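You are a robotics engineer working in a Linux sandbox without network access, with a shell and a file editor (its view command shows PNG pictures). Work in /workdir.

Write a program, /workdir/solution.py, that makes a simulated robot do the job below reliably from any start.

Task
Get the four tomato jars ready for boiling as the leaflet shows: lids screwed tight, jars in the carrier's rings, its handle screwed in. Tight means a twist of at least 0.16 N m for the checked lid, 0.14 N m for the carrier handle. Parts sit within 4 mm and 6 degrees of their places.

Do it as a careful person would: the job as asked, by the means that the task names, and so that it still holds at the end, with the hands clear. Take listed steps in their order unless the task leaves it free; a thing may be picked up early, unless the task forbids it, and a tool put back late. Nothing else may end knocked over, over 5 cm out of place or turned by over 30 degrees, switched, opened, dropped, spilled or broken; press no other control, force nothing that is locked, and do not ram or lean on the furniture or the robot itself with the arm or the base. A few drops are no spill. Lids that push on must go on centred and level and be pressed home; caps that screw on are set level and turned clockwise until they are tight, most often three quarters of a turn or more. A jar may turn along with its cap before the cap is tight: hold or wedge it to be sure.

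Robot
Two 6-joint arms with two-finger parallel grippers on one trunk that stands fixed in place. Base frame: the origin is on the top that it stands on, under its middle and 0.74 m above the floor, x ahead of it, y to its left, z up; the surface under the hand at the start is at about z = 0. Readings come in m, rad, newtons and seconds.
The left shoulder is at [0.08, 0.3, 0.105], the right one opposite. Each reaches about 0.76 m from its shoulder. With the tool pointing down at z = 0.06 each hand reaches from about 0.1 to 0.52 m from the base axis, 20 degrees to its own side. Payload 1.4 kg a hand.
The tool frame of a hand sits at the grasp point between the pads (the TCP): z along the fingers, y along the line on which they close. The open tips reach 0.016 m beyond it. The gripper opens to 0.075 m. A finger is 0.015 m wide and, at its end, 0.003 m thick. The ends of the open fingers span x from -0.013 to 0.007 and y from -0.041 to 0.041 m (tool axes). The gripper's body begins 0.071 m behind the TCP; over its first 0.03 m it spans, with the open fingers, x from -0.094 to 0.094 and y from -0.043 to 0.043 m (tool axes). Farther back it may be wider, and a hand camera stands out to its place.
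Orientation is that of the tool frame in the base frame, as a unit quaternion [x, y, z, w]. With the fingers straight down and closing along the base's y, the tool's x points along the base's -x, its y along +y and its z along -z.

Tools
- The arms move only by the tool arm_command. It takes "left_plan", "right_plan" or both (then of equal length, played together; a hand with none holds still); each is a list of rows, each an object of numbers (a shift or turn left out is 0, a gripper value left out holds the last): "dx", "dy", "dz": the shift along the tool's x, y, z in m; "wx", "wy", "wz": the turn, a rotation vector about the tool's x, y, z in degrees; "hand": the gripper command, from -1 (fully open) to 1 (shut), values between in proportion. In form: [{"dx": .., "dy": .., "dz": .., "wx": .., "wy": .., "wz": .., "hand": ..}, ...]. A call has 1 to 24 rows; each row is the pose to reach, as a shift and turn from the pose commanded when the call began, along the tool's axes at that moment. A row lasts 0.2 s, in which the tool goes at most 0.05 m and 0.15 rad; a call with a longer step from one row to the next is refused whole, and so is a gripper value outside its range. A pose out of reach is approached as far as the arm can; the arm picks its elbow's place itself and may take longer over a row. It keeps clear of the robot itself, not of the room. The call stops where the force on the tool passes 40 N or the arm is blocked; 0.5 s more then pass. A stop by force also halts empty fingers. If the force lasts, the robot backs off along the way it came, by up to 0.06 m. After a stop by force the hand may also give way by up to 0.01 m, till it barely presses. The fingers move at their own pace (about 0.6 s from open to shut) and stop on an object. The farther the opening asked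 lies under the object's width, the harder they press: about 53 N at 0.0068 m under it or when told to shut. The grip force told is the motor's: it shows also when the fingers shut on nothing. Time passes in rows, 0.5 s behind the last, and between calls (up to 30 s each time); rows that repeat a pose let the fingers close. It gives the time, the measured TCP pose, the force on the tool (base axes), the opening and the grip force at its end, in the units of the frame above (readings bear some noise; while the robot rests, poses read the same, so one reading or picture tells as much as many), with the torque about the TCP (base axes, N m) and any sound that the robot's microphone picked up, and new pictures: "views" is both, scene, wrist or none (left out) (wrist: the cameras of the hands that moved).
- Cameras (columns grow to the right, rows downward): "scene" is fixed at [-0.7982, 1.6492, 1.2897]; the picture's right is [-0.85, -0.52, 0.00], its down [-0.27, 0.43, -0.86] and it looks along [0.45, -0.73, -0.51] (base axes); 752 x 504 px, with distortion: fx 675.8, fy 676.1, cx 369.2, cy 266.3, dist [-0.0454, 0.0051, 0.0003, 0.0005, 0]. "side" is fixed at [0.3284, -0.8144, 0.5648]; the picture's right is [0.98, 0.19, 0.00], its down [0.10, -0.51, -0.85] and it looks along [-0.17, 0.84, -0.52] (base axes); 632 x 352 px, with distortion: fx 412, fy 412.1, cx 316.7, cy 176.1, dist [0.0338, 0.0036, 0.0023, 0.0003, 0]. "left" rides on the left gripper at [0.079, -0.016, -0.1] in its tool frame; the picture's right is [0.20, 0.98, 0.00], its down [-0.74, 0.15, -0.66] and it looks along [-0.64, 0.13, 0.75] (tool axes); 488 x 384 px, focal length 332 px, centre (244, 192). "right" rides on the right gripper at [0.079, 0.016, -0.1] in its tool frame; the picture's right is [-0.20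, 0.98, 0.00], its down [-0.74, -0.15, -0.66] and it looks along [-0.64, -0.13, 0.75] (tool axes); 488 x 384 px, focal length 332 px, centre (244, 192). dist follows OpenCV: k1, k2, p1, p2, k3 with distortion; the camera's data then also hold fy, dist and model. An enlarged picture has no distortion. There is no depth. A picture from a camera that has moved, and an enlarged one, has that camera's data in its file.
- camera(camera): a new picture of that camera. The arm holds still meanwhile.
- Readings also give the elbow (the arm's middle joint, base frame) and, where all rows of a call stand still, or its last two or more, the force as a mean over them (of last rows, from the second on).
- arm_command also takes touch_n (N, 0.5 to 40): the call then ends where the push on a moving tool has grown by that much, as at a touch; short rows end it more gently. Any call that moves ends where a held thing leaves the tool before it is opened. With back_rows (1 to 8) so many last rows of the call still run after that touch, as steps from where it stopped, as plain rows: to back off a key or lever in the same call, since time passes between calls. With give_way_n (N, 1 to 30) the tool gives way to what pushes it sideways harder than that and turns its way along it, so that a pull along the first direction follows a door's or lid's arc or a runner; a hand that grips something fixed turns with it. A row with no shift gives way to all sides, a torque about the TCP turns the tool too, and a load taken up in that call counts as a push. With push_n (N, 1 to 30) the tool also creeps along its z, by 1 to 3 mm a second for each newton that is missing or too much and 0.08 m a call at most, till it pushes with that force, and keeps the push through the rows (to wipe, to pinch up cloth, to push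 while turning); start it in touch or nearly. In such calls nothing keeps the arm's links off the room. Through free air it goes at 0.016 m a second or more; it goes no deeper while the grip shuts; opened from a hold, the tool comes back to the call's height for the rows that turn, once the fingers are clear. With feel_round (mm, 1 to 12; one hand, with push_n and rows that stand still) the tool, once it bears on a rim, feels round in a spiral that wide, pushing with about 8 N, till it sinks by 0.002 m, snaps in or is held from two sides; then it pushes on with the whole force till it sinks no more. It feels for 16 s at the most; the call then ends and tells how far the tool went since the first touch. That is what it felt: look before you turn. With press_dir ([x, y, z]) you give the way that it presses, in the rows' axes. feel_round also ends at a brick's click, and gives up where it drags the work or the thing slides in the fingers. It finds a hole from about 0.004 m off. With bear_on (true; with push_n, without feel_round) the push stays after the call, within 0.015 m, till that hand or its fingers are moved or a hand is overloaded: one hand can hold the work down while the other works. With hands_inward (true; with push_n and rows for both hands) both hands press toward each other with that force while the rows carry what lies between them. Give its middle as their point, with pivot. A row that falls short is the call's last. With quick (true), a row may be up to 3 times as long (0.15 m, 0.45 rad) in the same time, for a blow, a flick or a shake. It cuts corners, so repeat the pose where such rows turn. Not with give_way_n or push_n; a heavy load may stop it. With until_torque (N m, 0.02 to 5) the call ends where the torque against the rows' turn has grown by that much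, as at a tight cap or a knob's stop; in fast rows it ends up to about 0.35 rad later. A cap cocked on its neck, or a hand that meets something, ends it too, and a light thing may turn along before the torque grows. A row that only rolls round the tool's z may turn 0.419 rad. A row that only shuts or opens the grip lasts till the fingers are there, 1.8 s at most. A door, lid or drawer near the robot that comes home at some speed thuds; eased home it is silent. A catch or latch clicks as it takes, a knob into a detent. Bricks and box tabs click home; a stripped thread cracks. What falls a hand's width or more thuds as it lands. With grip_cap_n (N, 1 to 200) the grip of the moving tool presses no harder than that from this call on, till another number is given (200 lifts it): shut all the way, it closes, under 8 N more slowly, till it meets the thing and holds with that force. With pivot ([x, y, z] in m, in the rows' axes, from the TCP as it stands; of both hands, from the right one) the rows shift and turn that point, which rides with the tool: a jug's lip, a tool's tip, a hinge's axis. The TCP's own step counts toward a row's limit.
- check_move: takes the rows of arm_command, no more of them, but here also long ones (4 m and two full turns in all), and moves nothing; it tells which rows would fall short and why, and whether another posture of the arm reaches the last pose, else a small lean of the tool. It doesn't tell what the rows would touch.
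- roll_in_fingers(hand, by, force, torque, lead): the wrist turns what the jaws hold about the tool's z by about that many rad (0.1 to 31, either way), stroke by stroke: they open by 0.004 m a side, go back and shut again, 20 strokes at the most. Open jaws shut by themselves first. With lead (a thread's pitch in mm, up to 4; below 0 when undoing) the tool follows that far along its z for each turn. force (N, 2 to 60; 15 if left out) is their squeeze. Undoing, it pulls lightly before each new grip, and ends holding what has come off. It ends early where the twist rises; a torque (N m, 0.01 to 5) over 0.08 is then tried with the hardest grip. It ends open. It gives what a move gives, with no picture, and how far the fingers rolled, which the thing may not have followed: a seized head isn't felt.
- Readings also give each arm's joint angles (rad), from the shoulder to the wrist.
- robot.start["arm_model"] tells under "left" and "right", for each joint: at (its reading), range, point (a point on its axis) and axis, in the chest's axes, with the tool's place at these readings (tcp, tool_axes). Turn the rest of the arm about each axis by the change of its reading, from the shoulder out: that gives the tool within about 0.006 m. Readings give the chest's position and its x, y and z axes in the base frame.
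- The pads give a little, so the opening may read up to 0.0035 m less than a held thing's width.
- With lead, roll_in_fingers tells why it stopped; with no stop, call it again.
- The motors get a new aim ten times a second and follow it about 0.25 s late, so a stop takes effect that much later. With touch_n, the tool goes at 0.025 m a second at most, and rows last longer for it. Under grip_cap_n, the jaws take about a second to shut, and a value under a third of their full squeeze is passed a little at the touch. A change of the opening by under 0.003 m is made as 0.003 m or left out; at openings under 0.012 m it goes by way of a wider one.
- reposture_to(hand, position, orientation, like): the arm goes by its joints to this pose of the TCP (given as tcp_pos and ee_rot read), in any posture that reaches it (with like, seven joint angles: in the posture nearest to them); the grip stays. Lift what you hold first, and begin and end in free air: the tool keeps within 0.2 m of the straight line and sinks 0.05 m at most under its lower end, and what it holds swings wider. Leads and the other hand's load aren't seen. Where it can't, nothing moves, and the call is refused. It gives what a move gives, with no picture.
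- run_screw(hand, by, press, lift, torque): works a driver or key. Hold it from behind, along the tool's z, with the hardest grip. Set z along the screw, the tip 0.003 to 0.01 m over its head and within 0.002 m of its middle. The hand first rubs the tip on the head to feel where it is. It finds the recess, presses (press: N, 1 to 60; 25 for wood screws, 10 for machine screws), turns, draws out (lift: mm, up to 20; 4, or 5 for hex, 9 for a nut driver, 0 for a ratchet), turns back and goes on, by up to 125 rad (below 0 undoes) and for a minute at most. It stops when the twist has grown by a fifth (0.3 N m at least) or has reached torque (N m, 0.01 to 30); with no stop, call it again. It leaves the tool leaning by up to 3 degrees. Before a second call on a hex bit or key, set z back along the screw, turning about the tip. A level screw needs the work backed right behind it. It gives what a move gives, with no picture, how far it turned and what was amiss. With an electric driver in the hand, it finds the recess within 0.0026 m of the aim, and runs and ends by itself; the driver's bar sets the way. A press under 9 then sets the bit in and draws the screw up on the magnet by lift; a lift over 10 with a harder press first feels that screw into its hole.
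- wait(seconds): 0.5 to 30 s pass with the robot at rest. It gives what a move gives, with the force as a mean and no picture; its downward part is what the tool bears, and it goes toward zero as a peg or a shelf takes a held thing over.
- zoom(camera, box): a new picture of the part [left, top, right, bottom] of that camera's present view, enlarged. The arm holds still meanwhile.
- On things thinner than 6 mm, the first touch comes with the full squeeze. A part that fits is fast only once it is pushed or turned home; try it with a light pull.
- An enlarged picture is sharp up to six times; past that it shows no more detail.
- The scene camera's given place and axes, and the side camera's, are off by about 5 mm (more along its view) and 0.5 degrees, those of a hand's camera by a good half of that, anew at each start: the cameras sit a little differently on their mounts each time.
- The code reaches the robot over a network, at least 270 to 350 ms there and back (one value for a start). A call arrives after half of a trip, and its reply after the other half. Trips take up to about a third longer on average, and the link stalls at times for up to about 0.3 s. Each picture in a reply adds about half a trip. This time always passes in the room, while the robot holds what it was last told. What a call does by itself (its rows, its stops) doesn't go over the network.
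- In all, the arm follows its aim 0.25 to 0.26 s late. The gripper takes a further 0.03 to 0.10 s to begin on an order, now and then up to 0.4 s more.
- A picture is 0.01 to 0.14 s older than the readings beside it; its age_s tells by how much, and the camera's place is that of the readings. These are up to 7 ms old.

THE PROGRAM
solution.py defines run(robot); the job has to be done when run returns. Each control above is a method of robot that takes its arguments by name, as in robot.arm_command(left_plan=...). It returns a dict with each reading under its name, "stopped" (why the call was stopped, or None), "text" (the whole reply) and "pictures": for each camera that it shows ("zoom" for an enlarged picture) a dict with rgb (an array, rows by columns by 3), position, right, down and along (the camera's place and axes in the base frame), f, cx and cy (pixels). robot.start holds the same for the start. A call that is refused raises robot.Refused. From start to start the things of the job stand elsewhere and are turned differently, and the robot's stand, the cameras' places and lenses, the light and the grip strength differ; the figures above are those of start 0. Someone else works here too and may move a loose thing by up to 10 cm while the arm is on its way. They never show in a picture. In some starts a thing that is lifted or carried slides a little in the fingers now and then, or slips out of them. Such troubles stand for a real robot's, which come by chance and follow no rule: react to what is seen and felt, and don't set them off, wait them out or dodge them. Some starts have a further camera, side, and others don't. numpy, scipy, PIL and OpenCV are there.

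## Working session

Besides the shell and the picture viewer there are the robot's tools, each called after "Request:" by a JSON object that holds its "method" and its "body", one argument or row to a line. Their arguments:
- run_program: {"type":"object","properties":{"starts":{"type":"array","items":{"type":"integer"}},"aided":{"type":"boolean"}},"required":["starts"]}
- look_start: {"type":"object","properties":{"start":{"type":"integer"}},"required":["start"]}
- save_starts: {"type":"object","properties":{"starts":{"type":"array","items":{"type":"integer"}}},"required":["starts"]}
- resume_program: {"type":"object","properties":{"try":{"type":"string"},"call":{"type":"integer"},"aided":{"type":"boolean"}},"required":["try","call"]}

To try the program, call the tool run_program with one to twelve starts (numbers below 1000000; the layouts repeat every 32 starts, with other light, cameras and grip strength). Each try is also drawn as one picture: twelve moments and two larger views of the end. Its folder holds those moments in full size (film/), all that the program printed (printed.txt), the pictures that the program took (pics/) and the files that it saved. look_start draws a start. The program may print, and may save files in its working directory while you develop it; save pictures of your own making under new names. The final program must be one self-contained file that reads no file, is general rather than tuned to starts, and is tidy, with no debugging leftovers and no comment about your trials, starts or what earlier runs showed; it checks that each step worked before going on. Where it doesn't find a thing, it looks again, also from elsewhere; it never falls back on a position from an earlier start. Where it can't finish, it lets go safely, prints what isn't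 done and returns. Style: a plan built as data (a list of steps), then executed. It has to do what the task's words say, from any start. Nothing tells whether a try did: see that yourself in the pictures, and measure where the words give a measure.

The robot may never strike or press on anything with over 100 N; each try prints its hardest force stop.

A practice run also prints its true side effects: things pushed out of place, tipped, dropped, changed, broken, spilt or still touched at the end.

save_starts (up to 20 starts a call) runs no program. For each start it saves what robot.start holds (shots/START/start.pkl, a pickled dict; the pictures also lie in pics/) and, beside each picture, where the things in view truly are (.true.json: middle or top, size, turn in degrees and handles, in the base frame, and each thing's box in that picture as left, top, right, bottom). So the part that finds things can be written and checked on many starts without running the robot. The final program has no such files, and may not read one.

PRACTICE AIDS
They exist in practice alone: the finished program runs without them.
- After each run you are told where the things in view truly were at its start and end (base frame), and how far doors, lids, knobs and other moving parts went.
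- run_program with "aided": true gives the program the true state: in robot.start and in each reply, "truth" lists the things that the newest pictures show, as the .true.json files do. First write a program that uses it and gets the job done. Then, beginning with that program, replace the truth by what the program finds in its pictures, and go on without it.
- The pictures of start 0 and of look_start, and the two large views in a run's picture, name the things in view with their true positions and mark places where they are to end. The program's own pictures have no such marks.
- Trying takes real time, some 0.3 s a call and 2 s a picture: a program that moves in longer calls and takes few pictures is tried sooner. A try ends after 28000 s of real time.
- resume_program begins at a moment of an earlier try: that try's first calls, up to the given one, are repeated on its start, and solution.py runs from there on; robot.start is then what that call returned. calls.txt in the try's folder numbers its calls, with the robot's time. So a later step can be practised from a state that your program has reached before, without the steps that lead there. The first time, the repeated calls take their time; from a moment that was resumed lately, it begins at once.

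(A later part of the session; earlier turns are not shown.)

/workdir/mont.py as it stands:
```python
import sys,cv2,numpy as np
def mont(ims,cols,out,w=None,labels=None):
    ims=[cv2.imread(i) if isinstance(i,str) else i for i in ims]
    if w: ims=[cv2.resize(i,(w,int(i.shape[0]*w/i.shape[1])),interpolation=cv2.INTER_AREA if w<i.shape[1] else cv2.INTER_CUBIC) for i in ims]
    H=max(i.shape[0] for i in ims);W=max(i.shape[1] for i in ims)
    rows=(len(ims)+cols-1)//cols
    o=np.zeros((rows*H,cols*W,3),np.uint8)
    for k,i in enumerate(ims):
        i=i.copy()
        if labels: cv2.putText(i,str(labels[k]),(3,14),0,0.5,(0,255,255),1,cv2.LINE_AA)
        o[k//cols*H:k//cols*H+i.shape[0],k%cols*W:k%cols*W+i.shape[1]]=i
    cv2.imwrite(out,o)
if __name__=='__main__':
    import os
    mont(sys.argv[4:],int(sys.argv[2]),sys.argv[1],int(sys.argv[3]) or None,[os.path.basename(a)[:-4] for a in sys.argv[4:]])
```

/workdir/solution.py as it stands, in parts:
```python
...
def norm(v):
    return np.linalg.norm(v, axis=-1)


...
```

View /workdir/runs/059_start160028/film.png

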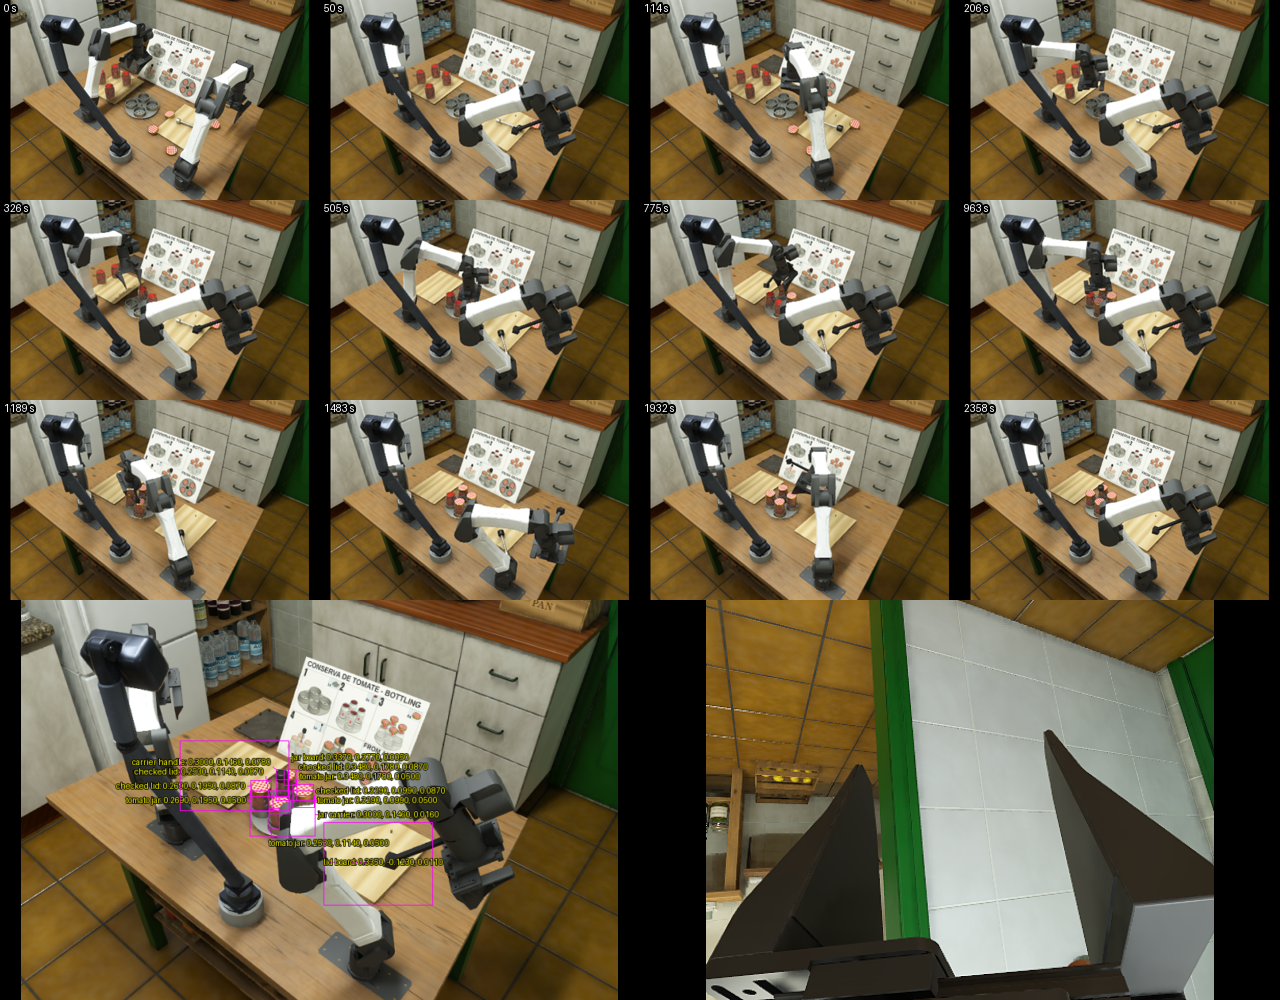

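```bash
cd /workdir; cat > dev/ends.py <<'E'
import numpy as np
# carrier x,y,turn ; jars
D={
160000:((.36,-.011,177),[(.317,-.047),(.403,.026),(.32,.03),(.399,-.055)]),
160005:((.353,.113,-68),[(.303,.135),(.405,.09),(.377,.164),(.331,.06)]),
160009:((.32,.064,178),[(.28,.025),(.363,.104),(.283,.107),(.36,.021)]),
160010:((.372,.013,12),[(.405,.062),(.34,-.033),(.326,.043),(.421,-.018)]),
160012:((.351,.134,7),[(.306,.171),(.388,.18),(.317,.087),(.397,.1)]),
160014:((.338,.025,-89),[(.299,.064),(.379,.067),(.299,-.018),(.38,-.014)]),
160017:((.294,-.087,170),[(.262,-.042),(.246,-.121),(.342,-.054),(.327,-.134)]),
160018:((.284,.133,-169),[(.315,.181),(.332,.102),(.235,.165),(.252,.084)]),
160019:((.255,-.089,-20),[(.204,-.112),(.28,-.142),(.231,-.036),(.308,-.065)]),
160020:((.239,-.095,-85),[(.204,-.139),(.275,-.052),(.193,-.059),(.284,-.131)]),
160021:((.318,.05,-94),[(.36,.088),(.279,.092),(.278,.013),(.357,.006)]),
160031:((.379,.02,93),[(.339,-.021),(.42,-.019),(.336,.058),(.416,.062)]),
160022:((.264,.027,14),[(.235,-.021),(.215,.055),(.294,.078),(.313,-.001)]),
160023:((.332,-.012,-97),[(.287,-.045),(.368,-.058),(.297,.032),(.378,.025)]),
160024:((.239,.14,-87),[(.278,.182),(.283,.101),(.196,.18),(.202,.097)]),
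160025:((.282,.125,55),[(.227,.115),(.292,.069),(.272,.183),(.338,.136)]),
160026:((.259,.062,-83),[(.293,.107),(.305,.028),(.213,.096),(.224,.019)]),
160027:((.241,.119,174),[(.205,.162),(.277,.075),(.198,.083),(.286,.155)]),
160028:((.3,.146,168),[(.269,.195),(.329,.099),(.253,.114),(.348,.178)]),
160029:((.242,.092,-86),[(.199,.129),(.284,.055),(.281,.137),(.205,.049)]),
160030:((.338,.027,-90),[(.299,-.014),(.379,-.013),(.299,.068),(.378,.068)]),
160004:((.317,.12,-103),[(.288,.168),(.364,.151),(.349,.072),(.268,.091)]),
160007:((.333,-.144,167),[(.38,-.113),(.303,-.094),(.282,-.174),(.363,-.192)]),
160015:((.287,.068,99),[(.243,.1),(.334,.034),(.321,.115),(.254,.02)]),
}
R=0.0403*np.array([[1,1],[-1,1],[-1,-1],[1,-1]])
al=[]
for s,((x,y,t),J) in D.items():
    a=np.radians(t); M=np.array([[np.cos(a),-np.sin(a)],[np.sin(a),np.cos(a)]])
    P=R@M.T+[x,y]
    d=[1000*np.linalg.norm(P-j,axis=1).min() for j in J]; al+=d
    print(s,np.round(d,1))
print(np.mean(al),np.max(al))
E
python3 dev/ends.py; awk '$2>1230 && $2<1620 && $4!="arm_command"' runs/059_start160028/calls.txt | tr '\n' ';'; echo; ls runs/059_start160028/pics | grep png | wc -l; ls runs/059_start160028/pics | grep png | sed -n '1,5p;150,260p' | tr '\n' ' '; sed -n 1,30p dev/pv.py; grep -n "def unload" -A45 solution.py
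```

```text
160000 [2.2 1.3 2.3 1.9]
160005 [2.5 0.9 2.3 0.6]
160009 [1.7 1.7 2.3 1.7]
160010 [2.3 2.  2.1 1.2]
160012 [1.9 2.2 2.4 1.5]
160014 [2.1 1.7 2.1 1.2]
160017 [1.8 1.9 1.4 0.4]
160018 [1.1 1.1 1.8 1.8]
160019 [1.3 1.6 1.3 1.3]
160020 [1.7 0.9 2.4 1.5]
160021 [1.2 1.9 3.  1.9]
160031 [2.3 1.6 0.7 1.2]
160022 [0.9 1.4 2.2 1.4]
160023 [2.1 1.4 0.9 2.2]
160024 [0.9 1.9 2.  1.3]
160025 [1.1 0.2 1.9 1.1]
160026 [1.1 1.5 1.5 1.9]
160027 [1.3 0.3 1.3 0.7]
160028 [1.2 2.2 1.2 1. ]
160029 [0.4 1.1 2.6 0.4]
160030 [1.5 0.8 1.5 0.8]
160004 [1.2 1.6 1.8 1.4]
160007 [1.6 1.7 2.7 0.4]
160015 [2.6 1.  1.  2. ]
1.5332157394614114 3.03823566007467
593 1234.2 s camera;595 1238.0 s camera;598 1247.5 s camera;600 1250.1 s camera;602 1253.3 s camera;604 1256.3 s camera;606 1259.2 s camera;608 1261.7 s camera;610 1264.3 s camera;612 1267.8 s camera;614 1270.6 s camera;617 1278.2 s camera;619 1281.9 s camera;622 1291.5 s camera;624 1294.1 s camera;626 1297.2 s camera;628 1300.3 s camera;630 1303.1 s camera;632 1305.7 s camera;634 1308.5 s camera;636 1312.0 s camera;638 1314.7 s camera;641 1339.6 s zoom;643 1343.5 s zoom;645 1347.5 s zoom;647 1351.7 s zoom;649 1354.1 s zoom;651 1369.2 s zoom;660 1386.8 s camera;665 1395.0 s camera;678 1423.8 s camera;680 1427.4 s camera;683 1436.8 s camera;685 1439.6 s camera;687 1442.7 s camera;689 1445.8 s camera;691 1448.7 s camera;693 1451.2 s camera;695 1453.9 s camera;697 1457.4 s camera;699 1460.1 s camera;702 1467.7 s camera;704 1471.3 s camera;707 1480.7 s camera;709 1483.3 s camera;711 1486.4 s camera;713 1489.4 s camera;715 1492.3 s camera;717 1494.9 s camera;719 1497.6 s camera;721 1501.1 s camera;723 1503.8 s camera;725 1529.6 s zoom;727 1533.4 s zoom;729 1538.0 s zoom;731 1540.9 s zoom;734 1562.8 s zoom;743 1580.0 s camera;757 1605.0 s zoom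;760 1612.8 s zoom;
242
000_left.png 000_right.png 000_scene.png 000_side.png 006_left.png 648_zoom.png 651_left.png 653_left.png 656_left.png 658_left.png 661_left.png 663_left.png 665_left.png 667_left.png 669_left.png 671_left.png 673_left.png 676_right.png 678_right.png 681_right.png 683_right.png 685_right.png 687_right.png 689_right.png 691_right.png 693_right.png 695_right.png 697_right.png 701_zoom.png 703_zoom.png 705_zoom.png 707_zoom.png 709_zoom.png 711_zoom.png 720_left.png 725_left.png 739_left.png 741_left.png 744_left.png 746_left.png 748_left.png 750_left.png 752_left.png 754_left.png 756_left.png 758_left.png 760_left.png 763_right.png 765_right.png 768_right.png 771_right.png 773_right.png 775_right.png 777_right.png 779_right.png 781_right.png 783_right.png 785_right.png 787_zoom.png 789_zoom.png 791_zoom.png 793_zoom.png 797_zoom.png 806_right.png 820_zoom.png 823_zoom.png 827_zoom.png 832_zoom.png 834_zoom.png 839_zoom.png 848_left.png 861_zoom.png 863_zoom.png 865_zoom.png 873_left.png 881_left.png 885_zoom.png 887_zoom.png 889_zoom.png 891_zoom.png 922_zoom.png 924_zoom.png 957_zoom.png 959_zoom.png 961_zoom.png 964_zoom.png 966_zoom.png 968_zoom.png 970_zoom.png 972_zoom.png 974_zoom.png 976_zoom.png 978_right.png 980_right.png 982_right.png 984_right.png 993_right.png 995_zoom.png import sys,os,re;sys.path[:0]=['/workdir']
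from mont import mont
d=f'/workdir/runs/{sys.argv[1]}/pics/';a,b=int(sys.argv[2]),int(sys.argv[3])
fs=sorted([f for f in os.listdir(d) if f.endswith('png') and a<=int(f.split('_')[0])<=b],key=lambda f:int(f.split('_')[0]))
print(len(fs));mont([d+f for f in fs],int(sys.argv[4]),sys.argv[6] if len(sys.argv)>6 else '/workdir/v/a.png',int(sys.argv[5]),[f[:-4] for f in fs])
2339:def unload(cell, arm):
2340-    """Put what a hand holds on a free place, if need be going by the planned grip; failing that, on what is under it."""
2341-    thing = arm.held.thing
2342-    for rest, as_seen in 2 * list(itertools.product(thing.kind.rests, (True, False))):
2343-        with reported(f"put the {thing.kind.name} down"):
2344-            if arm.held:
2345-                arm.held.grip = arm.held.grip if as_seen else arm.held.grip.planned
2346-                arm.glide(room_above(cell, arm, arm.T, LIFT), 0.015)
2347-                put_down(cell, arm, free_places(cell, thing, rest, 150))
2348-    if arm.held:
2349-        arm.lower(0)
2350-        let_go(arm)
2351-
2352-
2353-def clear_hands(cell):
2354-    """Put down what is held, and draw both arms back."""
2355-    for arm in cell.arms:
2356-        with reported(f"clear the {arm.hand} hand"):
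2357-            if arm.held:
2358-                unload(cell, arm)
2359-            elif arm.T[2, 3] < 0.16:
2360-                arm.set_grip(max(arm.width, min(arm.width + 0.016, OPENING)))
2361-                ways = np.array([backed(arm.T, 0.05), backed(arm.T, 0.025), raised(arm.T, 0.03)])
2362-                ways = ways[arm.reach(ways)[1] > 0.01]
2363-                if len(ways):
2364-                    arm.glide(ways[0], 0.015)
2365-    for arm in cell.arms:
2366-        with reported(f"draw the {arm.hand} arm back"):
2367-            cell.park(arm)
2368-
2369-
2370-def recover(cell):
2371-    """After a trouble, empty the hands and look over the whole table again."""
2372-    clear_hands(cell)
2373-    if cell.rings is None:
2374-        return
2375-    cell.mapped = False
2376-    views = cell.survey()
2377-    carrier = None
2378-    if len(cell.empty_rings()):
2379-        carrier, hits, _ = max((track_carrier(view, cell.carrier, cell.empty_rings()) for view in views), key=lambda found: found[1])
2380-        carrier = carrier if hits > 5 else None
2381-    if carrier is None and len(cell.empty_rings()) < 2:
2382-        carrier = find_full_carrier(views, cell.carrier)
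2383-    if carrier is not None and norm((carrier - cell.carrier)[:3, 3]) > 0.012:
2384-        cell.move_carrier(carrier)
```

```bash
cd /workdir; python3 - <<'E'
import sys,os
sys.path[:0]=['/workdir']
from mont import mont
d='/workdir/runs/059_start160028/pics/'
fs=sorted([f for f in os.listdir(d) if f.endswith('png')],key=lambda f:int(f.split('_')[0]))
n=lambda f:int(f.split('_')[0])
sel=[f for f in fs if 630<=n(f)<=648 or 701<=n(f)<=760]
print(sel)
mont([d+f for f in sel],6,'/workdir/v/a.png',260,[f[:-4] for f in sel])
E
```

```text
['638_right.png', '640_right.png', '644_zoom.png', '646_zoom.png', '648_zoom.png', '701_zoom.png', '703_zoom.png', '705_zoom.png', '707_zoom.png', '709_zoom.png', '711_zoom.png', '720_left.png', '725_left.png', '739_left.png', '741_left.png', '744_left.png', '746_left.png', '748_left.png', '750_left.png', '752_left.png', '754_left.png', '756_left.png', '758_left.png', '760_left.png']
```

View /workdir/v/a.png

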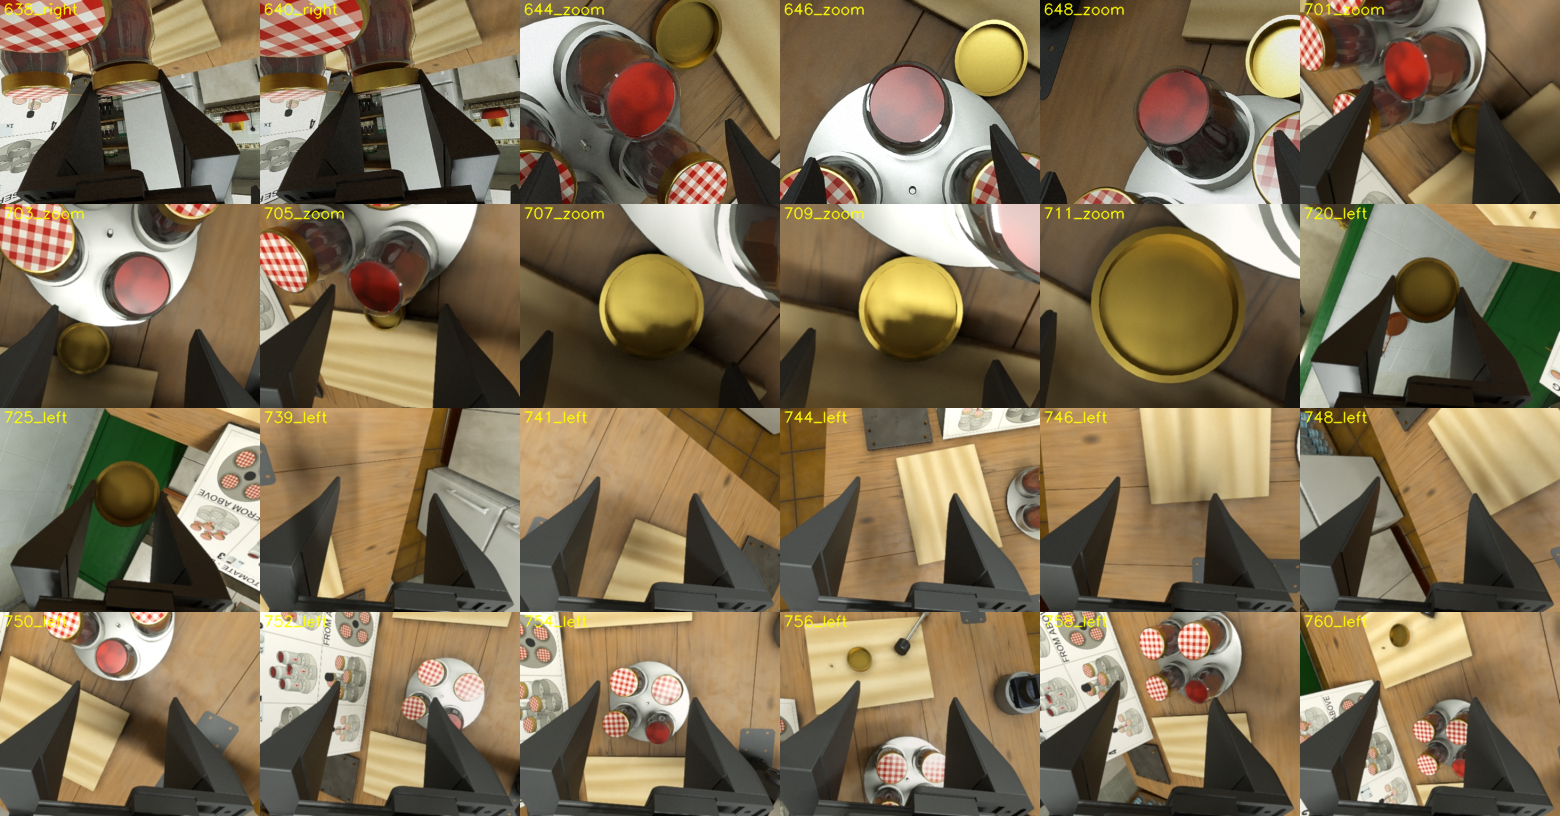

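```bash
cd /workdir; python3 dev/pv.py 059_start160028 615 641 3 488; ls runs/059_start160028/pics | grep png | sort -n | awk -F_ '$1>600 && $1<650' | tr '\n' ' '; awk '$2>1100 && $2<1240' runs/059_start160028/calls.txt | tr '\n' ';'; grep -n "^def \|^class " solution.py | sed -n '95,200p'
```

```text
5
602_zoom.png 604_zoom.png 606_zoom.png 608_zoom.png 616_right.png 627_right.png 629_right.png 638_right.png 640_right.png 644_zoom.png 646_zoom.png 648_zoom.png 529 1100.9 s arm_command;530 1102.5 s arm_command;531 1103.8 s arm_command;532 1107.3 s arm_command;533 1108.5 s arm_command;534 1110.0 s arm_command;535 1122.2 s arm_command;536 1124.8 s arm_command;537 1128.7 s arm_command;538 1129.0 s zoom;539 1131.9 s arm_command;540 1132.4 s zoom;541 1136.1 s arm_command;542 1141.2 s arm_command;543 1141.6 s zoom;544 1144.3 s arm_command;545 1144.7 s zoom;546 1148.5 s arm_command;547 1148.9 s zoom;548 1152.2 s arm_command;549 1152.6 s zoom;550 1158.5 s arm_command;551 1158.9 s zoom;552 1160.2 s arm_command;553 1162.5 s arm_command;554 1163.6 s arm_command;555 1164.7 s arm_command;556 1165.9 s arm_command;557 1168.5 s arm_command;558 1172.8 s arm_command;559 1173.1 s camera;560 1174.8 s arm_command;561 1176.2 s arm_command;562 1177.4 s arm_command;563 1178.4 s arm_command;564 1179.6 s arm_command;565 1180.7 s arm_command;566 1181.8 s arm_command;567 1185.5 s arm_command;568 1189.2 s arm_command;569 1189.6 s camera;570 1192.2 s arm_command;571 1192.6 s camera;572 1194.5 s arm_command;573 1195.8 s arm_command;574 1197.0 s arm_command;575 1198.1 s arm_command;576 1199.3 s arm_command;577 1200.3 s arm_command;578 1204.0 s arm_command;579 1207.7 s arm_command;580 1208.0 s camera;581 1210.6 s arm_command;582 1211.0 s camera;583 1212.9 s arm_command;584 1214.4 s arm_command;585 1218.9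 s arm_command;586 1219.3 s zoom;587 1222.0 s arm_command;588 1222.4 s zoom;589 1224.9 s arm_command;590 1225.2 s zoom;591 1230.4 s arm_command;592 1233.7 s arm_command;593 1234.2 s camera;594 1237.5 s arm_command;595 1238.0 s camera;1838:def open_fingers(arm, grip, push=0):
1844:def pick_up(cell, arm, thing, grip):
1862:def look_in_hand(cell, arm, base=None):
1881:def bring_over(cell, arm, places, rise=LIFT, base=None):
1899:def hover(arm, T, height):
1909:def let_go(arm):
1917:def put_down(cell, arm, places):
1928:def land(cell, arm, T, rim):
1941:def put_home(cell, arm, T, rim, play):
1963:def watch_stud(cell, holder, T):
1983:def set_on_stud(cell, arm, T):
2034:def fetch(cell, thing, goals, rise=LIFT):
2054:def about(point, angles):
2059:def stroke(arm, grip, length, pace, push, torque):
2069:def screw(cell, thing, strokes, most, push, torques, give, helper=None):
2110:def reported(aim):
2118:def seat_pose(cell, kind, seat):
2127:def open_seats(cell):
2133:def map_table(cell):
2159:def find_parts(cell, views):
2176:def choose(cell, kind, goal, rise=LIFT):
2189:def confirm(cell, arm, thing, seat):
2206:def measure(cell, arm, thing):
2218:def measure_load(cell, arm):
2227:def look_again(cell, arm, thing):
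2236:def follow_carrier(cell, seat):
2252:def seat_jar(cell, seat):
2272:def set_lid(cell, seat):
2284:def run_lid_down(cell, seat):
2294:def tighten_lid(cell, seat):
2309:def check_tight(cell, arm, thing, tight):
2318:def set_handle(cell, seat):
2329:def tighten_handle(cell, seat):
2339:def unload(cell, arm):
2353:def clear_hands(cell):
2370:def recover(cell):
2388:class Step:
2396:def make_plan():
2409:def carry_out(cell, plan):
2424:def run(robot):
```

View /workdir/v/a.png

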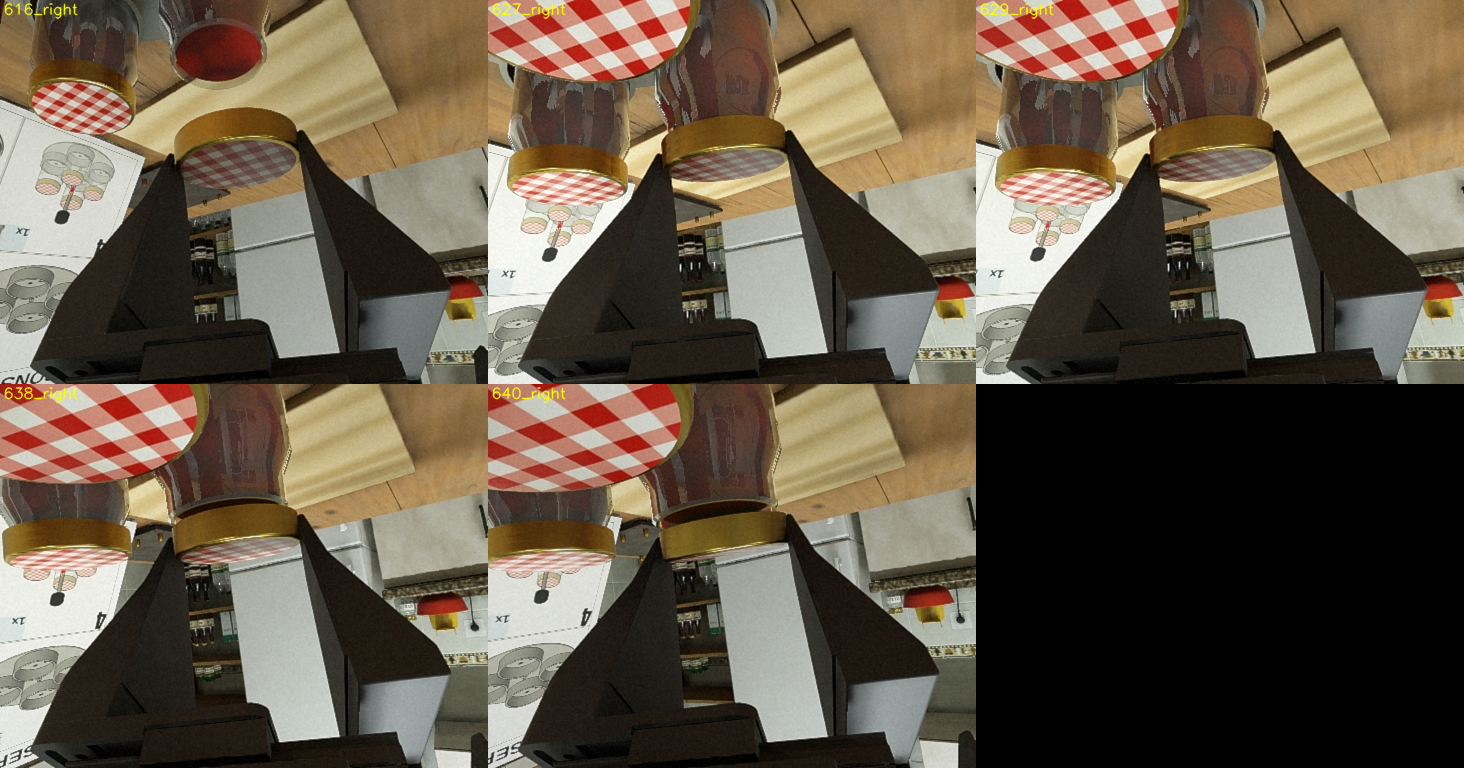

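```bash
cd /workdir; sed -n 1836,1962p solution.py; sed -n 2186,2316p solution.py
```

```text
def open_fingers(arm, grip, push=0):
    """Open, and take back a push at the same time."""
    arm.send(raised(arm.aim, 0.0002 * push)[None], grip=1 - 2 * grip.opening / OPENING)
    arm.aim = arm.read


def pick_up(cell, arm, thing, grip):
    """Take a part; tells False, with nothing touched, when a last look does not show it where it was."""
    T = best_hold(cell, arm, thing, thing.T[None], grip)[1]
    stand_before(cell, arm, grip, T)
    view = cell.view(arm, thing.at, thing.kind.half + 0.03)
    if thing.in_sight(view) > 0.5:
        shown = follow_up(thing, thing.views + [view])
        if not shown and (thing.missed_at is None or norm(thing.at - thing.missed_at) > 0.005):
            thing.missed_at = thing.at
            return False
        T = same_hold(T, thing.T, grip)
    take_hold(cell, arm, grip, T, thing.kind.name)
    arm.held = Held(thing, grip.as_it_lies(inv(arm.T) @ thing.T))
    if arm.glide(room_above(cell, arm, arm.T, LIFT), 0.015) not in (None, FELL_SHORT):
        raise Trouble(f"the {thing.kind.name} did not come up")
    return True


def look_in_hand(cell, arm, base=None):
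    """Measure anew how the held part sits in the fingers, and where the part below it is, as far as they show."""
    thing, grip = arm.held.thing, arm.held.grip
    view = cell.view(arm)
    thing.T = expected = view.tool @ inv(grip.T)
    tilt = 0.12 if thing.kind is LID else 0.01
    shown = thing.kind is not HANDLE and thing.in_sight(view) > 0.4 and follow_up(thing, [view], [0.004, 0.004, tilt, tilt], 0.01)
    if thing.kind is LID and (T := find_checks(view, [thing.T, expected])) is not None:
        thing.T, shown = T, True
    elif thing.kind is LID and thing.upright:
        thing.T, shown = expected, False
    if shown:
        arm.held.grip = grip.as_it_lies(inv(view.tool) @ thing.T)
    if base is not None:
        view.hide(thing.spheres())
        if base.in_sight(view) > 0.35:
            shown = follow_up(base, [view], [0.003, 0.0005, 0.002, 0.002])


def bring_over(cell, arm, places, rise=LIFT, base=None):
    """Bring the held part high over the best of these places, which go with the base; returns the tool's goal."""
    thing = arm.held.thing
    cell.park(cell.other(arm))
    for _ in range(3):
        grip, was = arm.held.grip, base and base.at
        place, T = best_hold(cell, arm, thing, places, grip, rise)
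        cell.go(arm, inverse(arm.hand, room_above(cell, arm, T, rise))[0])
        look_in_hand(cell, arm, base)
        if base is not None:
            places = place = pose((base.at - was) * [1, 1, 0]) @ place[None]
        if angle(grip.T[2, :3], arm.held.grip.T[2, :3]) < 0.06:
            break
    T = same_hold(T, place.reshape(4, 4), arm.held.grip)
    arm.settle(raised(T, arm.T[2, 3] - T[2, 3]), 0.002, 2)
    return T


def hover(arm, T, height):
    """Come down to a height over T. Each of the last steps corrects the one before, so no joint has to turn back."""
    if arm.glide(raised(T, min(height + 0.011, arm.T[2, 3] - T[2, 3])), 0.012):
        raise Trouble(f"the {arm.held.thing.kind.name} was stopped on its way down")
    for left in (0.008, 0.0055, 0.0035, 0.002, 0.001, 0.0005, 0):
        arm.settle(raised(T, height + left), 0, 1)
        if left < 0.003 and norm((arm.T - T)[:2, 3]) < 0.0006:
            break


def let_go(arm):
    thing, grip = arm.held.thing, arm.held.grip
    thing.T, thing.views, arm.held = arm.T @ inv(grip.T), [], None
    open_fingers(arm, grip)
    arm.glide(backed(thing.T @ grip.T, grip.back), 0.015)
    return thing


def put_down(cell, arm, places):
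    """Put the held part on the best of these free places."""
    T = bring_over(cell, arm, places)
    with cell.risking(T):
        hover(arm, T, 0.014)
        met = arm.lower(T[2, 3] - 0.018)
        if not met or arm.T[2, 3] - T[2, 3] > 0.012:
            raise Trouble(f"the {arm.held.thing.kind.name} did not come to rest where it should")
    let_go(arm)


def land(cell, arm, T, rim):
    """Lower the held part toward T; returns the share of the rim's height by which its highest side stays up."""
    thing, level = arm.held.thing, (T @ inv(arm.held.grip.T))[2, 3]
    if not arm.lower(T[2, 3] - 0.012):
        raise Trouble(f"the {thing.kind.name} met nothing to rest on")
    for push in (10, 0):
        look_in_hand(cell, arm)
        share = (thing.at[2] + thing.kind.radius * norm(thing.T[:2, 2]) - level) / rim
        if not push or not 0.25 < share < 0.8:
            return share
        arm.press(push, 5)


def put_home(cell, arm, T, rim, play):
    """Lower the held part into its seat, where the tool is at T. The seat has a rim so high, and so much play.

    A part that lands on the rim is lifted and tried at the likeliest spot that is left; it leans away from the seat."""
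    thing, place = arm.held.thing, (T @ inv(arm.held.grip.T))[:3, 3]
    spots = chart(place, 4 * play, play / 4, place[2]).reshape(-1, 3)
    chance = np.exp(-norm(spots - place) / (0.6 * play))
    with cell.risking(T):
        for k in range(8):
            hover(arm, T, rim + play / 2)
            over = (arm.T @ inv(arm.held.grip.T))[:3, 3]
            if land(cell, arm, T, rim) < 0.5 + 0.03 * k:
                return
            away = (np.array([over, thing.at])[:, None] - spots) * [1, 1, 0]
            chance *= (0.02 + ramp(norm(away).min(0), 0.5 * play, 1.5 * play)) * (0.2 + ramp(unit(away[1]) @ thing.T[:3, 2], 0, 0.1))
            arm.glide(raised(arm.T, 0.014), 0.012)
            T = same_hold(T, pose(spots[chance.argmax()]), arm.held.grip)
            if Space(arm, cell.shapes(arm), arm.held.grip.opening).rate(T[None], 0.005)[1][0] < -0.004:
                break
        raise Trouble(f"the {thing.kind.name} did not go into its place")


    return things[np.argmin(costs or [0])]


def confirm(cell, arm, thing, seat):
    """Look whether a part that was let go sits upright in its place."""
    place = seat_pose(cell, thing.kind, seat)
    thing.T, thing.seat = place, seat
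    there = False
    try:
        seen = cell.inspect(arm, thing, 3)
        off = thing.at - place[:3, 3]
        there = (seen and norm(off[:2]) < (0.009 if thing.kind is HANDLE else 0.005) and angle(thing.T[:3, 2], Z) < 0.1
                 and (-0.005 < off[2] < 0.008 if thing.kind is JAR else -0.009 < off[2] < 0.004))
    finally:
        thing.seat = seat if there else None
    if not there:
        raise Trouble(f"the {thing.kind.name} does not sit in its place")
    thing.T = pose([*thing.at[:2], place[2, 3]])


def measure(cell, arm, thing):
    """Measure anew where a seated part is, with the jar under a lid; returns the height that it was seen at."""
    stack = [(other, other.at[2]) for other in cell.things if other.seat == thing.seat]
    if not cell.inspect(arm, thing, 4):
        thing.seat = None
        raise Trouble(f"the {thing.kind.name} is no longer where it was")
    x, y, height = thing.at
    for other, z in stack:
        other.T = pose([x, y, z])
    return height


def measure_load(cell, arm):
    """Measure all four jars anew, and place the carrier by them."""
    tops = [cell.seated(LID, k) or cell.seated(JAR, k) for k in range(len(RINGS))]
    for top in tops:
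        measure(cell, arm, top)
    places = np.array([top.at for top in tops]) * [1, 1, 0]
    cell.carrier = pose(places.mean(0), rot(2, np.arctan2(np.cross(cell.rings, places)[:, 2].sum(), (cell.rings * places).sum())))


def look_again(cell, arm, thing):
    """Measure a seated part anew, and the whole load if it has shifted."""
    was = thing.at
    height = measure(cell, arm, thing)
    if norm((thing.at - was)[:2]) > 0.0045 and thing.kind is not HANDLE:
        measure_load(cell, arm)
    return height


def follow_carrier(cell, seat):
    """Look where the carrier stands now, until a picture shows it where it is expected, with this ring free."""
    seen = np.zeros((0, 1, 3))
    for _ in range(5):
        mark = Thing(LID, pose(apply(cell.carrier, cell.empty_rings().mean(0) + PLATE_H * Z)))
        view = cell.look_at(cell.nearer_arm(mark.at), mark, lambda ways: 4 * ramp(angle(ways, seen), 0.3, 0.1).sum(0),
                            (0.05, 0.15, 0.3), wide=True)
        seen = np.r_[seen, [[view.T[:3, 3] - mark.at]]]
        was, (carrier, holes) = cell.carrier, cell.carrier_in(view)
        if holes > 4:
            cell.move_carrier(carrier)
            if norm((carrier - was)[:3, 3]) < 0.008 and cell.ring_is_free(view, seat):
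                return
    raise Trouble("the carrier's empty ring is not seen where it was")


def seat_jar(cell, seat):
    """Stand a jar in a ring; the carrier is looked at again just before, in case it has been moved."""
    covered = any(map(cell.over_carrier, cell.loose(JAR)))
    if not covered:
        follow_carrier(cell, seat)
    place = seat_pose(cell, JAR, seat)
    arm = fetch(cell, choose(cell, JAR, place), place[None])
    T = bring_over(cell, arm, place[None])
    carrier, holes = cell.carrier_in(cell.view(arm))
    if holes > 4:
        in_doubt = norm((carrier - cell.carrier)[:3, 3]) > 0.006
    else:
        in_doubt = covered or holes < -2
    if in_doubt:
        follow_carrier(cell, seat)
        T = bring_over(cell, arm, seat_pose(cell, JAR, seat)[None])
    put_home(cell, arm, T, RING_TOP - PLATE_H, 0.004)
    confirm(cell, arm, let_go(arm), seat)


def set_lid(cell, seat):
    """Set a lid level on a jar's neck, which is first measured by the arm that is to fetch the lid."""
    jar, place = cell.seated(JAR, seat), seat_pose(cell, LID, seat)
    lid = choose(cell, LID, place)
    if all(norm((other.at - jar.at)[:2]) > JAR_R for other in cell.loose(LID)):
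        look_again(cell, first_move(cell, lid, place[None])[1], jar)
    places = seat_pose(cell, LID, seat)[None]
    arm = fetch(cell, lid, places)
    put_home(cell, arm, bring_over(cell, arm, places, base=jar), 0.006, 0.002)
    confirm(cell, arm, let_go(arm), seat)


def run_lid_down(cell, seat):
    """Pressed down, the jar stays still until the lid is nearly tight."""
    lid = cell.seated(LID, seat)
    lid.T = pose([*lid.at[:2], TIGHT_HEIGHT[LID]])
    arm = plan_strokes(cell, lid, LID_TURNS)[0]
    look_again(cell, arm, lid)
    screw(cell, lid, plan_strokes(cell, lid, LID_TURNS), LID_TURN - lid.turned, 20, (0.16, 0.16), 0.3)
    lid.down = True


def tighten_lid(cell, seat):
    """One hand holds the jar while the other turns the lid."""
    lid, jar = cell.seated(LID, seat), cell.seated(JAR, seat)
    look_again(cell, cell.nearer_arm(lid.at), lid)
    (helper, pinch, T), strokes = plan_held_strokes(cell, lid, jar)
    stand_before(cell, helper, pinch, T)
    take_hold(cell, helper, pinch, T, "jar")
    with cell.risking(T):
        tight = screw(cell, lid, strokes, 2 * np.pi, 8, LID_TORQUES, 0.09, helper)
    cell.park(cell.other(helper))
    open_fingers(helper, pinch)
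    helper.glide(backed(T, pinch.back), 0.015)
    check_tight(cell, cell.other(helper), lid, tight)


def check_tight(cell, arm, thing, tight):
    """A part is tight if the torque ended its turning, and it is seen to be down on its seat."""
    if not tight:
        raise Trouble(f"the {thing.kind.name} turns on and on")
    if look_again(cell, arm, thing) > TIGHT_HEIGHT[thing.kind] + 0.003:
        raise Trouble(f"the {thing.kind.name} is not seen to be screwed home")
    thing.tight = True
```

```bash
cd /workdir; cat dev/rp.py; ls src; grep -n "def land" src/*
```

```text
"""views from a run's saved pictures, with the calibration of a dev run on the same start"""
import sys,json,os,glob;sys.path[:0]=['/workdir','/workdir/src','/workdir/dev']
import devrun
from devrun import *
from mont import mont
def tr(*w): print('   ',*[ (f"{x.kind.name}{(x.at*1e3).round().astype(int)} t{np.degrees(angle(x.T[:3,2],Z)):.0f}" if isinstance(x,Thing) else x) for x in w])
for m in (g_cell,h_plan,i_skill,j_main): m.trace=tr
def state(run,t):
    f=min(glob.glob(f'/workdir/runs/{run}/state_*.pkl'),key=lambda f:abs(float(f.split('state_')[1][:-4])-t));print(f)
    return U(open(f,'rb')).load()[0]
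def pic(cell,run,n,hand=None,width=OPENING,load=0.):
    f=glob.glob(f'/workdir/runs/{run}/pics/{n:03d}_*.png')[0];j=json.load(open(f[:-3]+'json'));j['rgb']=cv2.imread(f)[...,::-1].copy()
    hand=hand or f.split('_')[-1][:-4]
    arm=[a for a in cell.arms if a.hand==hand][0];arm.width=width
    v=View(arm,j);v.n=n;v.load=load;v.refresh();return v
def numbers(run,a,b,kinds=('left','right','zoom')):
    return sorted(int(f.split('_')[0]) for f in os.listdir(f'/workdir/runs/{run}/pics') if f.endswith('png') and a<=int(f.split('_')[0])<=b and f.split('_')[1][:-4] in kinds)
class A_: pass
def logged(d):
    v=View.__new__(View);v.__dict__.update(d);v.arm=A_();v.arm.white=d['white'];v.arm.hand=d['hand'];v.rgb=cv2.imdecode(d['jpg'],1);v.free=cv2.imdecode(d['free'],0);return v

class R_: pass
def auto(cell,run,n,width=OPENING):
    f=glob.glob(f'/workdir/runs/{run}/pics/{n:03d}_*.png')[0]
    if 'zoom' not in f: return pic(cell,run,n,width=width)
    j=json.load(open(f[:-3]+'json'));best=[]
    for a in cell.arms:
        q,slack=inverse(a.hand,camera_pose(j)@inv(a.given_mount))
        if slack>-0.02:
            v=pic(cell,run,n,a.hand,width);m=cv2.erode((v.free==0).astype(np.uint8),np.ones((9,9)))>0
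            g=v.rgb.mean(-1)
            best.append((np.percentile(g[m],80) if m.sum()>200 else 90,v))
    return min(best,key=lambda b:b[0])[1]
def offline(run):
    """the cell, calibrated from the saved pictures of an unaided run"""
    import pickle
    cache=f'/workdir/dev/off_{run}.pkl'
    r=R_();r.start=pickle.load(open(f'/workdir/shots/{run.split("start")[1]}/start.pkl','rb'));cell=Cell(r)
    if os.path.exists(cache):
        e,w,cell.carrier=pickle.load(open(cache,'rb'))
        for a,x,y in zip(cell.arms,e,w): a.errors,a.white=x,y
        return cell
    z=numbers(run,1,400,('zoom',))[:16]
    views=[pic(cell,run,n) for n in numbers(run,1,z[0],('left','right'))]
    s=list(filter(None,(sight_carrier(v,[0.3,0],0.28) for v in views if v.q[0]>0)))
    cell.carrier,s=calibrate(cell.arms,s,laid_flat(max(s,key=lambda s:s.holes.sum()).carrier()))
    t=list(filter(None,[sight_carrier(pic(cell,run,n,'right' if k<8 else 'left'),cell.carrier[:3,3]) for k,n in enumerate(z)]))
    cell.carrier,ag=calibrate(cell.arms,s+t,cell.carrier);print(len(s),len(t),len(ag),cell.carrier[:3,3])
    for a in cell.arms: a.white=white_of([v for v in views if v.arm is a])
    pickle.dump(([a.errors for a in cell.arms],[a.white for a in cell.arms],cell.carrier),open(cache,'wb'))
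    return cell
__pycache__
a_geom.py
b_space.py
c_arm.py
d_calib.py
e_see.py
f_find.py
g_cell.py
h_plan.py
i_skill.py
j_main.py
src/i_skill.py:153:def land(cell, arm, T, rim):
src/i_skill.py:224:    def landing():grep: src/__pycache__: Is a directory
```

Request:
{"method": "save_starts", "body": {
  "starts": [160028]
}}

```text
shots/160028: start.pkl, pics/000_scene.true.json, pics/000_right.true.json, pics/000_left.true.json, pics/000_side.true.json
```

```bash
cd /workdir; grep -n "def find_checks" -B2 -A62 solution.py; grep -n "def follow_up" -A32 solution.py; grep -n "^class Grip" -A60 solution.py
```

```text
993-
994-
995:def find_checks(view, guesses):
996-    """A lid's pose from the first of these guesses at which its checks fit, and fit once more; None if there is none."""
997-    for T in guesses:
998-        if (T := fit_checks(view, T)) is not None and (T := fit_checks(view, T)) is not None:
999-            return T
1000-    return None
1001-
1002-
1003-def match_edges(view, model, near, reach, before=None):
1004-    """Where, level with a near place, an upright model lies best on a picture's edges, and how well (up to 1).
1005-
1006-    Edges that an earlier picture from the same place shows too do not count."""
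1007-    scale = view.f / norm(view.T[:3, 3] - near)
1008-
1009-    def slopes(view):
1010-        light = cv2.GaussianBlur(np.log(view.rgb.astype(np.float32).mean(-1) + 40), (0, 0), 0.0002 * scale)
1011-        return np.dstack(np.gradient(light)[::-1]) * np.float32(0.001 * scale)
1012-    slope = slopes(view)
1013-    if before is not None:
1014-        slope *= np.minimum(norm(slope - slopes(before)) / (norm(slope) + 1e-3), 1)[..., None]
1015-    for step in (reach / 40, 0.00003):
1016-        parts = [part for body in model for part in outline([body], view.T[:3, 3] - near)]
1017-        points, along = (np.vstack(rows) for rows in zip(*parts))
1018-        ways = unit(view.project(near + points + 1e-4 * along) - view.project(near + points))
1019-        places = chart(near, 40 * step, step, near[2]).reshape(-1, 3)
1020-        there = sample(slope, view.project(places[:, None] + points))
1021-        strength = np.abs((there * ways[:, ::-1] * [1, -1]).sum(-1)) - np.abs((there * ways).sum(-1))
1022-        score = (strength / (norm(there) + 0.15)).mean(1)
1023-        near = places[score.argmax()]
1024-    return near, score.max()
1025-
1026-
1027-# ---------------------------------------------------------------------------
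1028-# The kinds of parts, and finding them in pictures from above
1029-# ---------------------------------------------------------------------------
1030-
1031-
1032-class Kind:
1033-    """Parts of one kind: how many, their weight (kg), their shape as cylinders and as spheres, and their ways to rest.
1034-
1035-    A way to rest is the tilt of the part's axis and the height of its middle."""
1036-
1037-    def __init__(self, name, count, weight, body, spheres, rests):
1038-        self.name, self.count, self.weight, self.body, self.rests = name, count, weight, body, rests
1039-        self.spheres = np.array(spheres, float)
1040-        self.radius = max(radius for radius, _, _ in body)
1041-        self.half = max(high for _, _, high in body)
1042-
1043-
1044-JAR = Kind("jar", 4, 0.25, [(JAR_R, -JAR_H / 2, JAR_H / 2)],
1045-           [(0, 0, z, 0.029) for z in (-0.013, 0.013)] + [(*(0.018 * p + z * Z), 0.012) for p in CIRCLE[::8] for z in (-0.031, 0.031)],
1046-           [(0, JAR_H / 2), (np.pi / 2, JAR_R)])
1047-LID = Kind("lid", 4, 0.0, [(LID_R, -LID_H / 2, LID_H / 2)], [(*(0.018 * p), 0.011) for p in [0 * Z, *CIRCLE[::6]]],
1048-           [(0, LID_H / 2), (rad(89), LID_R), (np.pi, LID_H / 2)])
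1049-HANDLE = Kind("handle", 1, 0.08, [(KNOB_R, HANDLE_L / 2 - KNOB_L, HANDLE_L / 2), (ROD_R, -HANDLE_L / 2, HANDLE_L / 2),
1050-                                  (SOCKET_R, -HANDLE_L / 2, SOCKET_L - HANDLE_L / 2)],
1051-              [(0, 0, -0.06, 0.015), (0, 0, 0.055, 0.019)] + [(0, 0, z, 0.009) for z in (-0.036, -0.014, 0.008, 0.028)],
1052-              [(rad(88.2), (KNOB_R + SOCKET_R) / 2)])
1053-
1054-
1055-class Thing:
1056-    """A part, with its middle and axis: toward a jar's mouth, a lid's top, the handle's knob."""
1057-
1259:def follow_up(thing, views, spread=None, within=0.006):
1260-    """Move a thing to where the last of these views shows it; tells whether that one does."""
1261-    guess = Thing(thing.kind, thing.T)
1262-    shown = views[-1] in refit(guess, views, spread, within, True)[0]
1263-    if shown:
1264-        thing.T = guess.T
1265-    return shown
1266-
1267-
1268-# ---------------------------------------------------------------------------
1269-# What is known of the table, and moving and looking about over it
1270-# ---------------------------------------------------------------------------
1271-
1272-PARK = np.array([-0.9, -0.6, 1.7, 1.45, 1.57, 0])
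1273-SURVEY = np.array([[-1.33, -0.68, 1.97, 1.41, 1.83, -1.48], [-0.56, -0.57, 1.98, 1.42, 2.14, -1.89],
1274-                   [-1.22, -0.18, 1.71, 1.39, 0.71, 1.70], [-1.07, -0.67, 2.19, 1.27, 1.20, 1.86],
1275-                   [-1.01, -0.58, 1.83, 1.33, 1.09, 1.33], [-0.08, -0.79, 2.16, 1.43, 1.20, 1.80],
1276-                   [0.21, -0.20, 1.36, 1.43, 1.18, 1.78], [0.32, -0.32, 1.69, 1.43, 1.10, 1.72],
1277-                   [0.43, 0.21, 1.35, 1.44, 0.75, 1.77], [0.60, -0.66, 1.91, 1.30, 1.57, 1.60],
1278-                   [0.93, -0.39, 1.70, 1.20, 1.45, 1.90]])
1279-BODY = np.array([[*foot(hand)[:2], z, 0.042] for hand in SIDE for z in (0.02, 0.06, 0.1)] + [[0, 0, 0.03, 0.055]]
1280-                + [[-0.28 * z, 0, 0.06 + z, 0.045] for z in np.arange(0, 0.3, 0.05)])
1281-SKIM = 0.005  # flat supports count as this much lower, since fingertips have to come close to them
1282-
1283-
1284-def robot_spheres(hand, q, width):
1285-    centres, radii = arm_spheres(hand, q)
1286-    tool = hand_spheres(hand, width)
1287-    return np.column_stack([np.r_[centres, apply(forward(hand, q), tool[:, :3])], np.r_[radii, tool[:, 3]]])
1288-
1289-
1290-def robot_shape(hand, q, width, spare=0.01):
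1291-    """What the other arm has to keep clear of; the robot itself asks for more room round the elbow."""
1557:class Grip:
1558-    """The tool's pose on a part, up to a turn about the part's axis, with its cost at any place and at a seat.
1559-
1560-    It begins so far back, with the fingers open by so much play, and may come nearer than usual to other things."""
1561-
1562-    def __init__(self, lean, height, depth, width, back, cost=0.0, seat_cost=np.inf, play=0.016, nearer=0.0):
1563-        self.T = pose(height * Z) @ turn(1, np.pi - rad(lean)) @ pose([0.003, 0, -depth])
1564-        self.height, self.width, self.back, self.cost, self.seat_cost = height, width, back, cost, seat_cost
1565-        self.opening, self.nearer, self.planned = width + play, nearer, self
1566-
1567-    def carrying(self, kind):
1568-        return np.column_stack([apply(inv(self.T), kind.spheres[:, :3]), kind.spheres[:, 3]])
1569-
1570-    def as_it_lies(self, T):
1571-        """This grip on a part seen at T in the tool's frame; the pads centre it between them."""
1572-        axis = T[:3, 2] * [1, 0, 1]
1573-        middle = apply(T, self.height * Z) * [1, 0, 1] - self.height * unit(axis)
1574-        grip = copy.copy(self)
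1575-        grip.T = inv(pose(middle, rot(1, np.arctan2(axis[0], axis[2]))))
1576-        return grip
1577-
1578-
1579-def tip_grip(lean, height, past, width, cost):
1580-    """A slanting grip with the fingertips at a height, and their foremost corners only so far past the part's axis."""
1581-    short = 0.01 * np.cos(rad(lean)) - past
1582-    return Grip(lean, height - short / np.tan(rad(abs(lean))), TIP + short / np.sin(rad(abs(lean))), width, 0.035, cost, play=0.009)
1583-
1584-
1585-def lid_grip(lean, depth, back, cost, **options):
1586-    """A fingertip grip on a lid's skirt; past a lean of 90 degrees, from its open side."""
1587-    slant = min(abs(lean), 180 - abs(lean))
1588-    return Grip(lean, 0.008 * np.sin(rad(slant)) * np.sign(90 - abs(lean)), depth, 2 * LID_R, back, cost + (slant / 45) ** 2,
1589-                (lean / 26) ** 2 if abs(lean) <= 40 and "nearer" not in options else np.inf, **options)
1590-
1591-
1592-class Held:
1593-    """What a hand holds, and how."""
1594-
1595-    def __init__(self, thing, grip):
1596-        self.thing, self.grip = thing, grip
1597-
1598-
1599-GRIPS = {
1600-    JAR: [Grip(lean, 0.014, 0, 2 * JAR_R, 0.06, abs(lean) / 200, (lean / 32) ** 2) for lean in (0, 10, -10, 20, -20, 30, 38, 45)]
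1601-    + [Grip(lean, 0.008, 0, 2 * JAR_R, 0.055, 0.25) for lean in (-35, 50, 55, 60, -48, -55)]
1602-    + [Grip(sign * lean, 0, 0, 2 * JAR_R, 0.055, 0.1) for lean in (70, 90, 110, 125, 135) for sign in (1, -1)],
1603-    LID: [lid_grip(lean, 0.0125, 0.035, 0)
1604-          for lean in (0, 10, -10, 20, -20, 30, -30, 40, -38, 50, -50, 132, -132, 140, -140, 150, -150, 180)],
1605-    HANDLE: [Grip(lean, 0.057, 0.005, 2 * KNOB_R, 0.04, 0.1, 0.0) for lean in (48, 56, 64, 72, 80, 90, -48, -56)]
1606-    + [Grip(sign * lean, 0.012, 0.009, 2 * ROD_R, 0.04, 0.1) for lean in (55, 72, 90, 108, 125) for sign in (1, -1)],
1607-}
1608-CRAMPED_GRIPS = {
1609-    JAR: [Grip(lean, 0.018, 0, 2 * JAR_R, 0.06, 0.8, (lean / 32) ** 2, 0.009) for lean in range(-30, 50, 10)]
1610-    + [Grip(sign * lean, height, depth, 2 * JAR_R, 0.05, 0.6 + 20 * abs(height), play=0.01) for sign in (1, -1)
1611-       for lean in (50, 60, 75, 90, 105, 120, 130) for height in (-0.02, -0.01, 0, 0.01, 0.017) for depth in (0, 0.008)],
1612-    LID: [lid_grip(lean, 0.0135, 0.03, 0.8, play=0.008) for lean in (*range(-40, 45, 5), 135, -135, 150, -150, 165, -165, 180)],
1613-    HANDLE: [Grip(sign * lean, height, 0.01, 2 * ROD_R, 0.04, 0.6, play=0.012)
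1614-             for sign in (1, -1) for lean in (50, 70, 90, 110, 130) for height in (-0.025, -0.005, 0.025)],
1615-}
1616-# Fingertip grips for a part that lies against something.
1617-WEDGED_GRIPS = {
```

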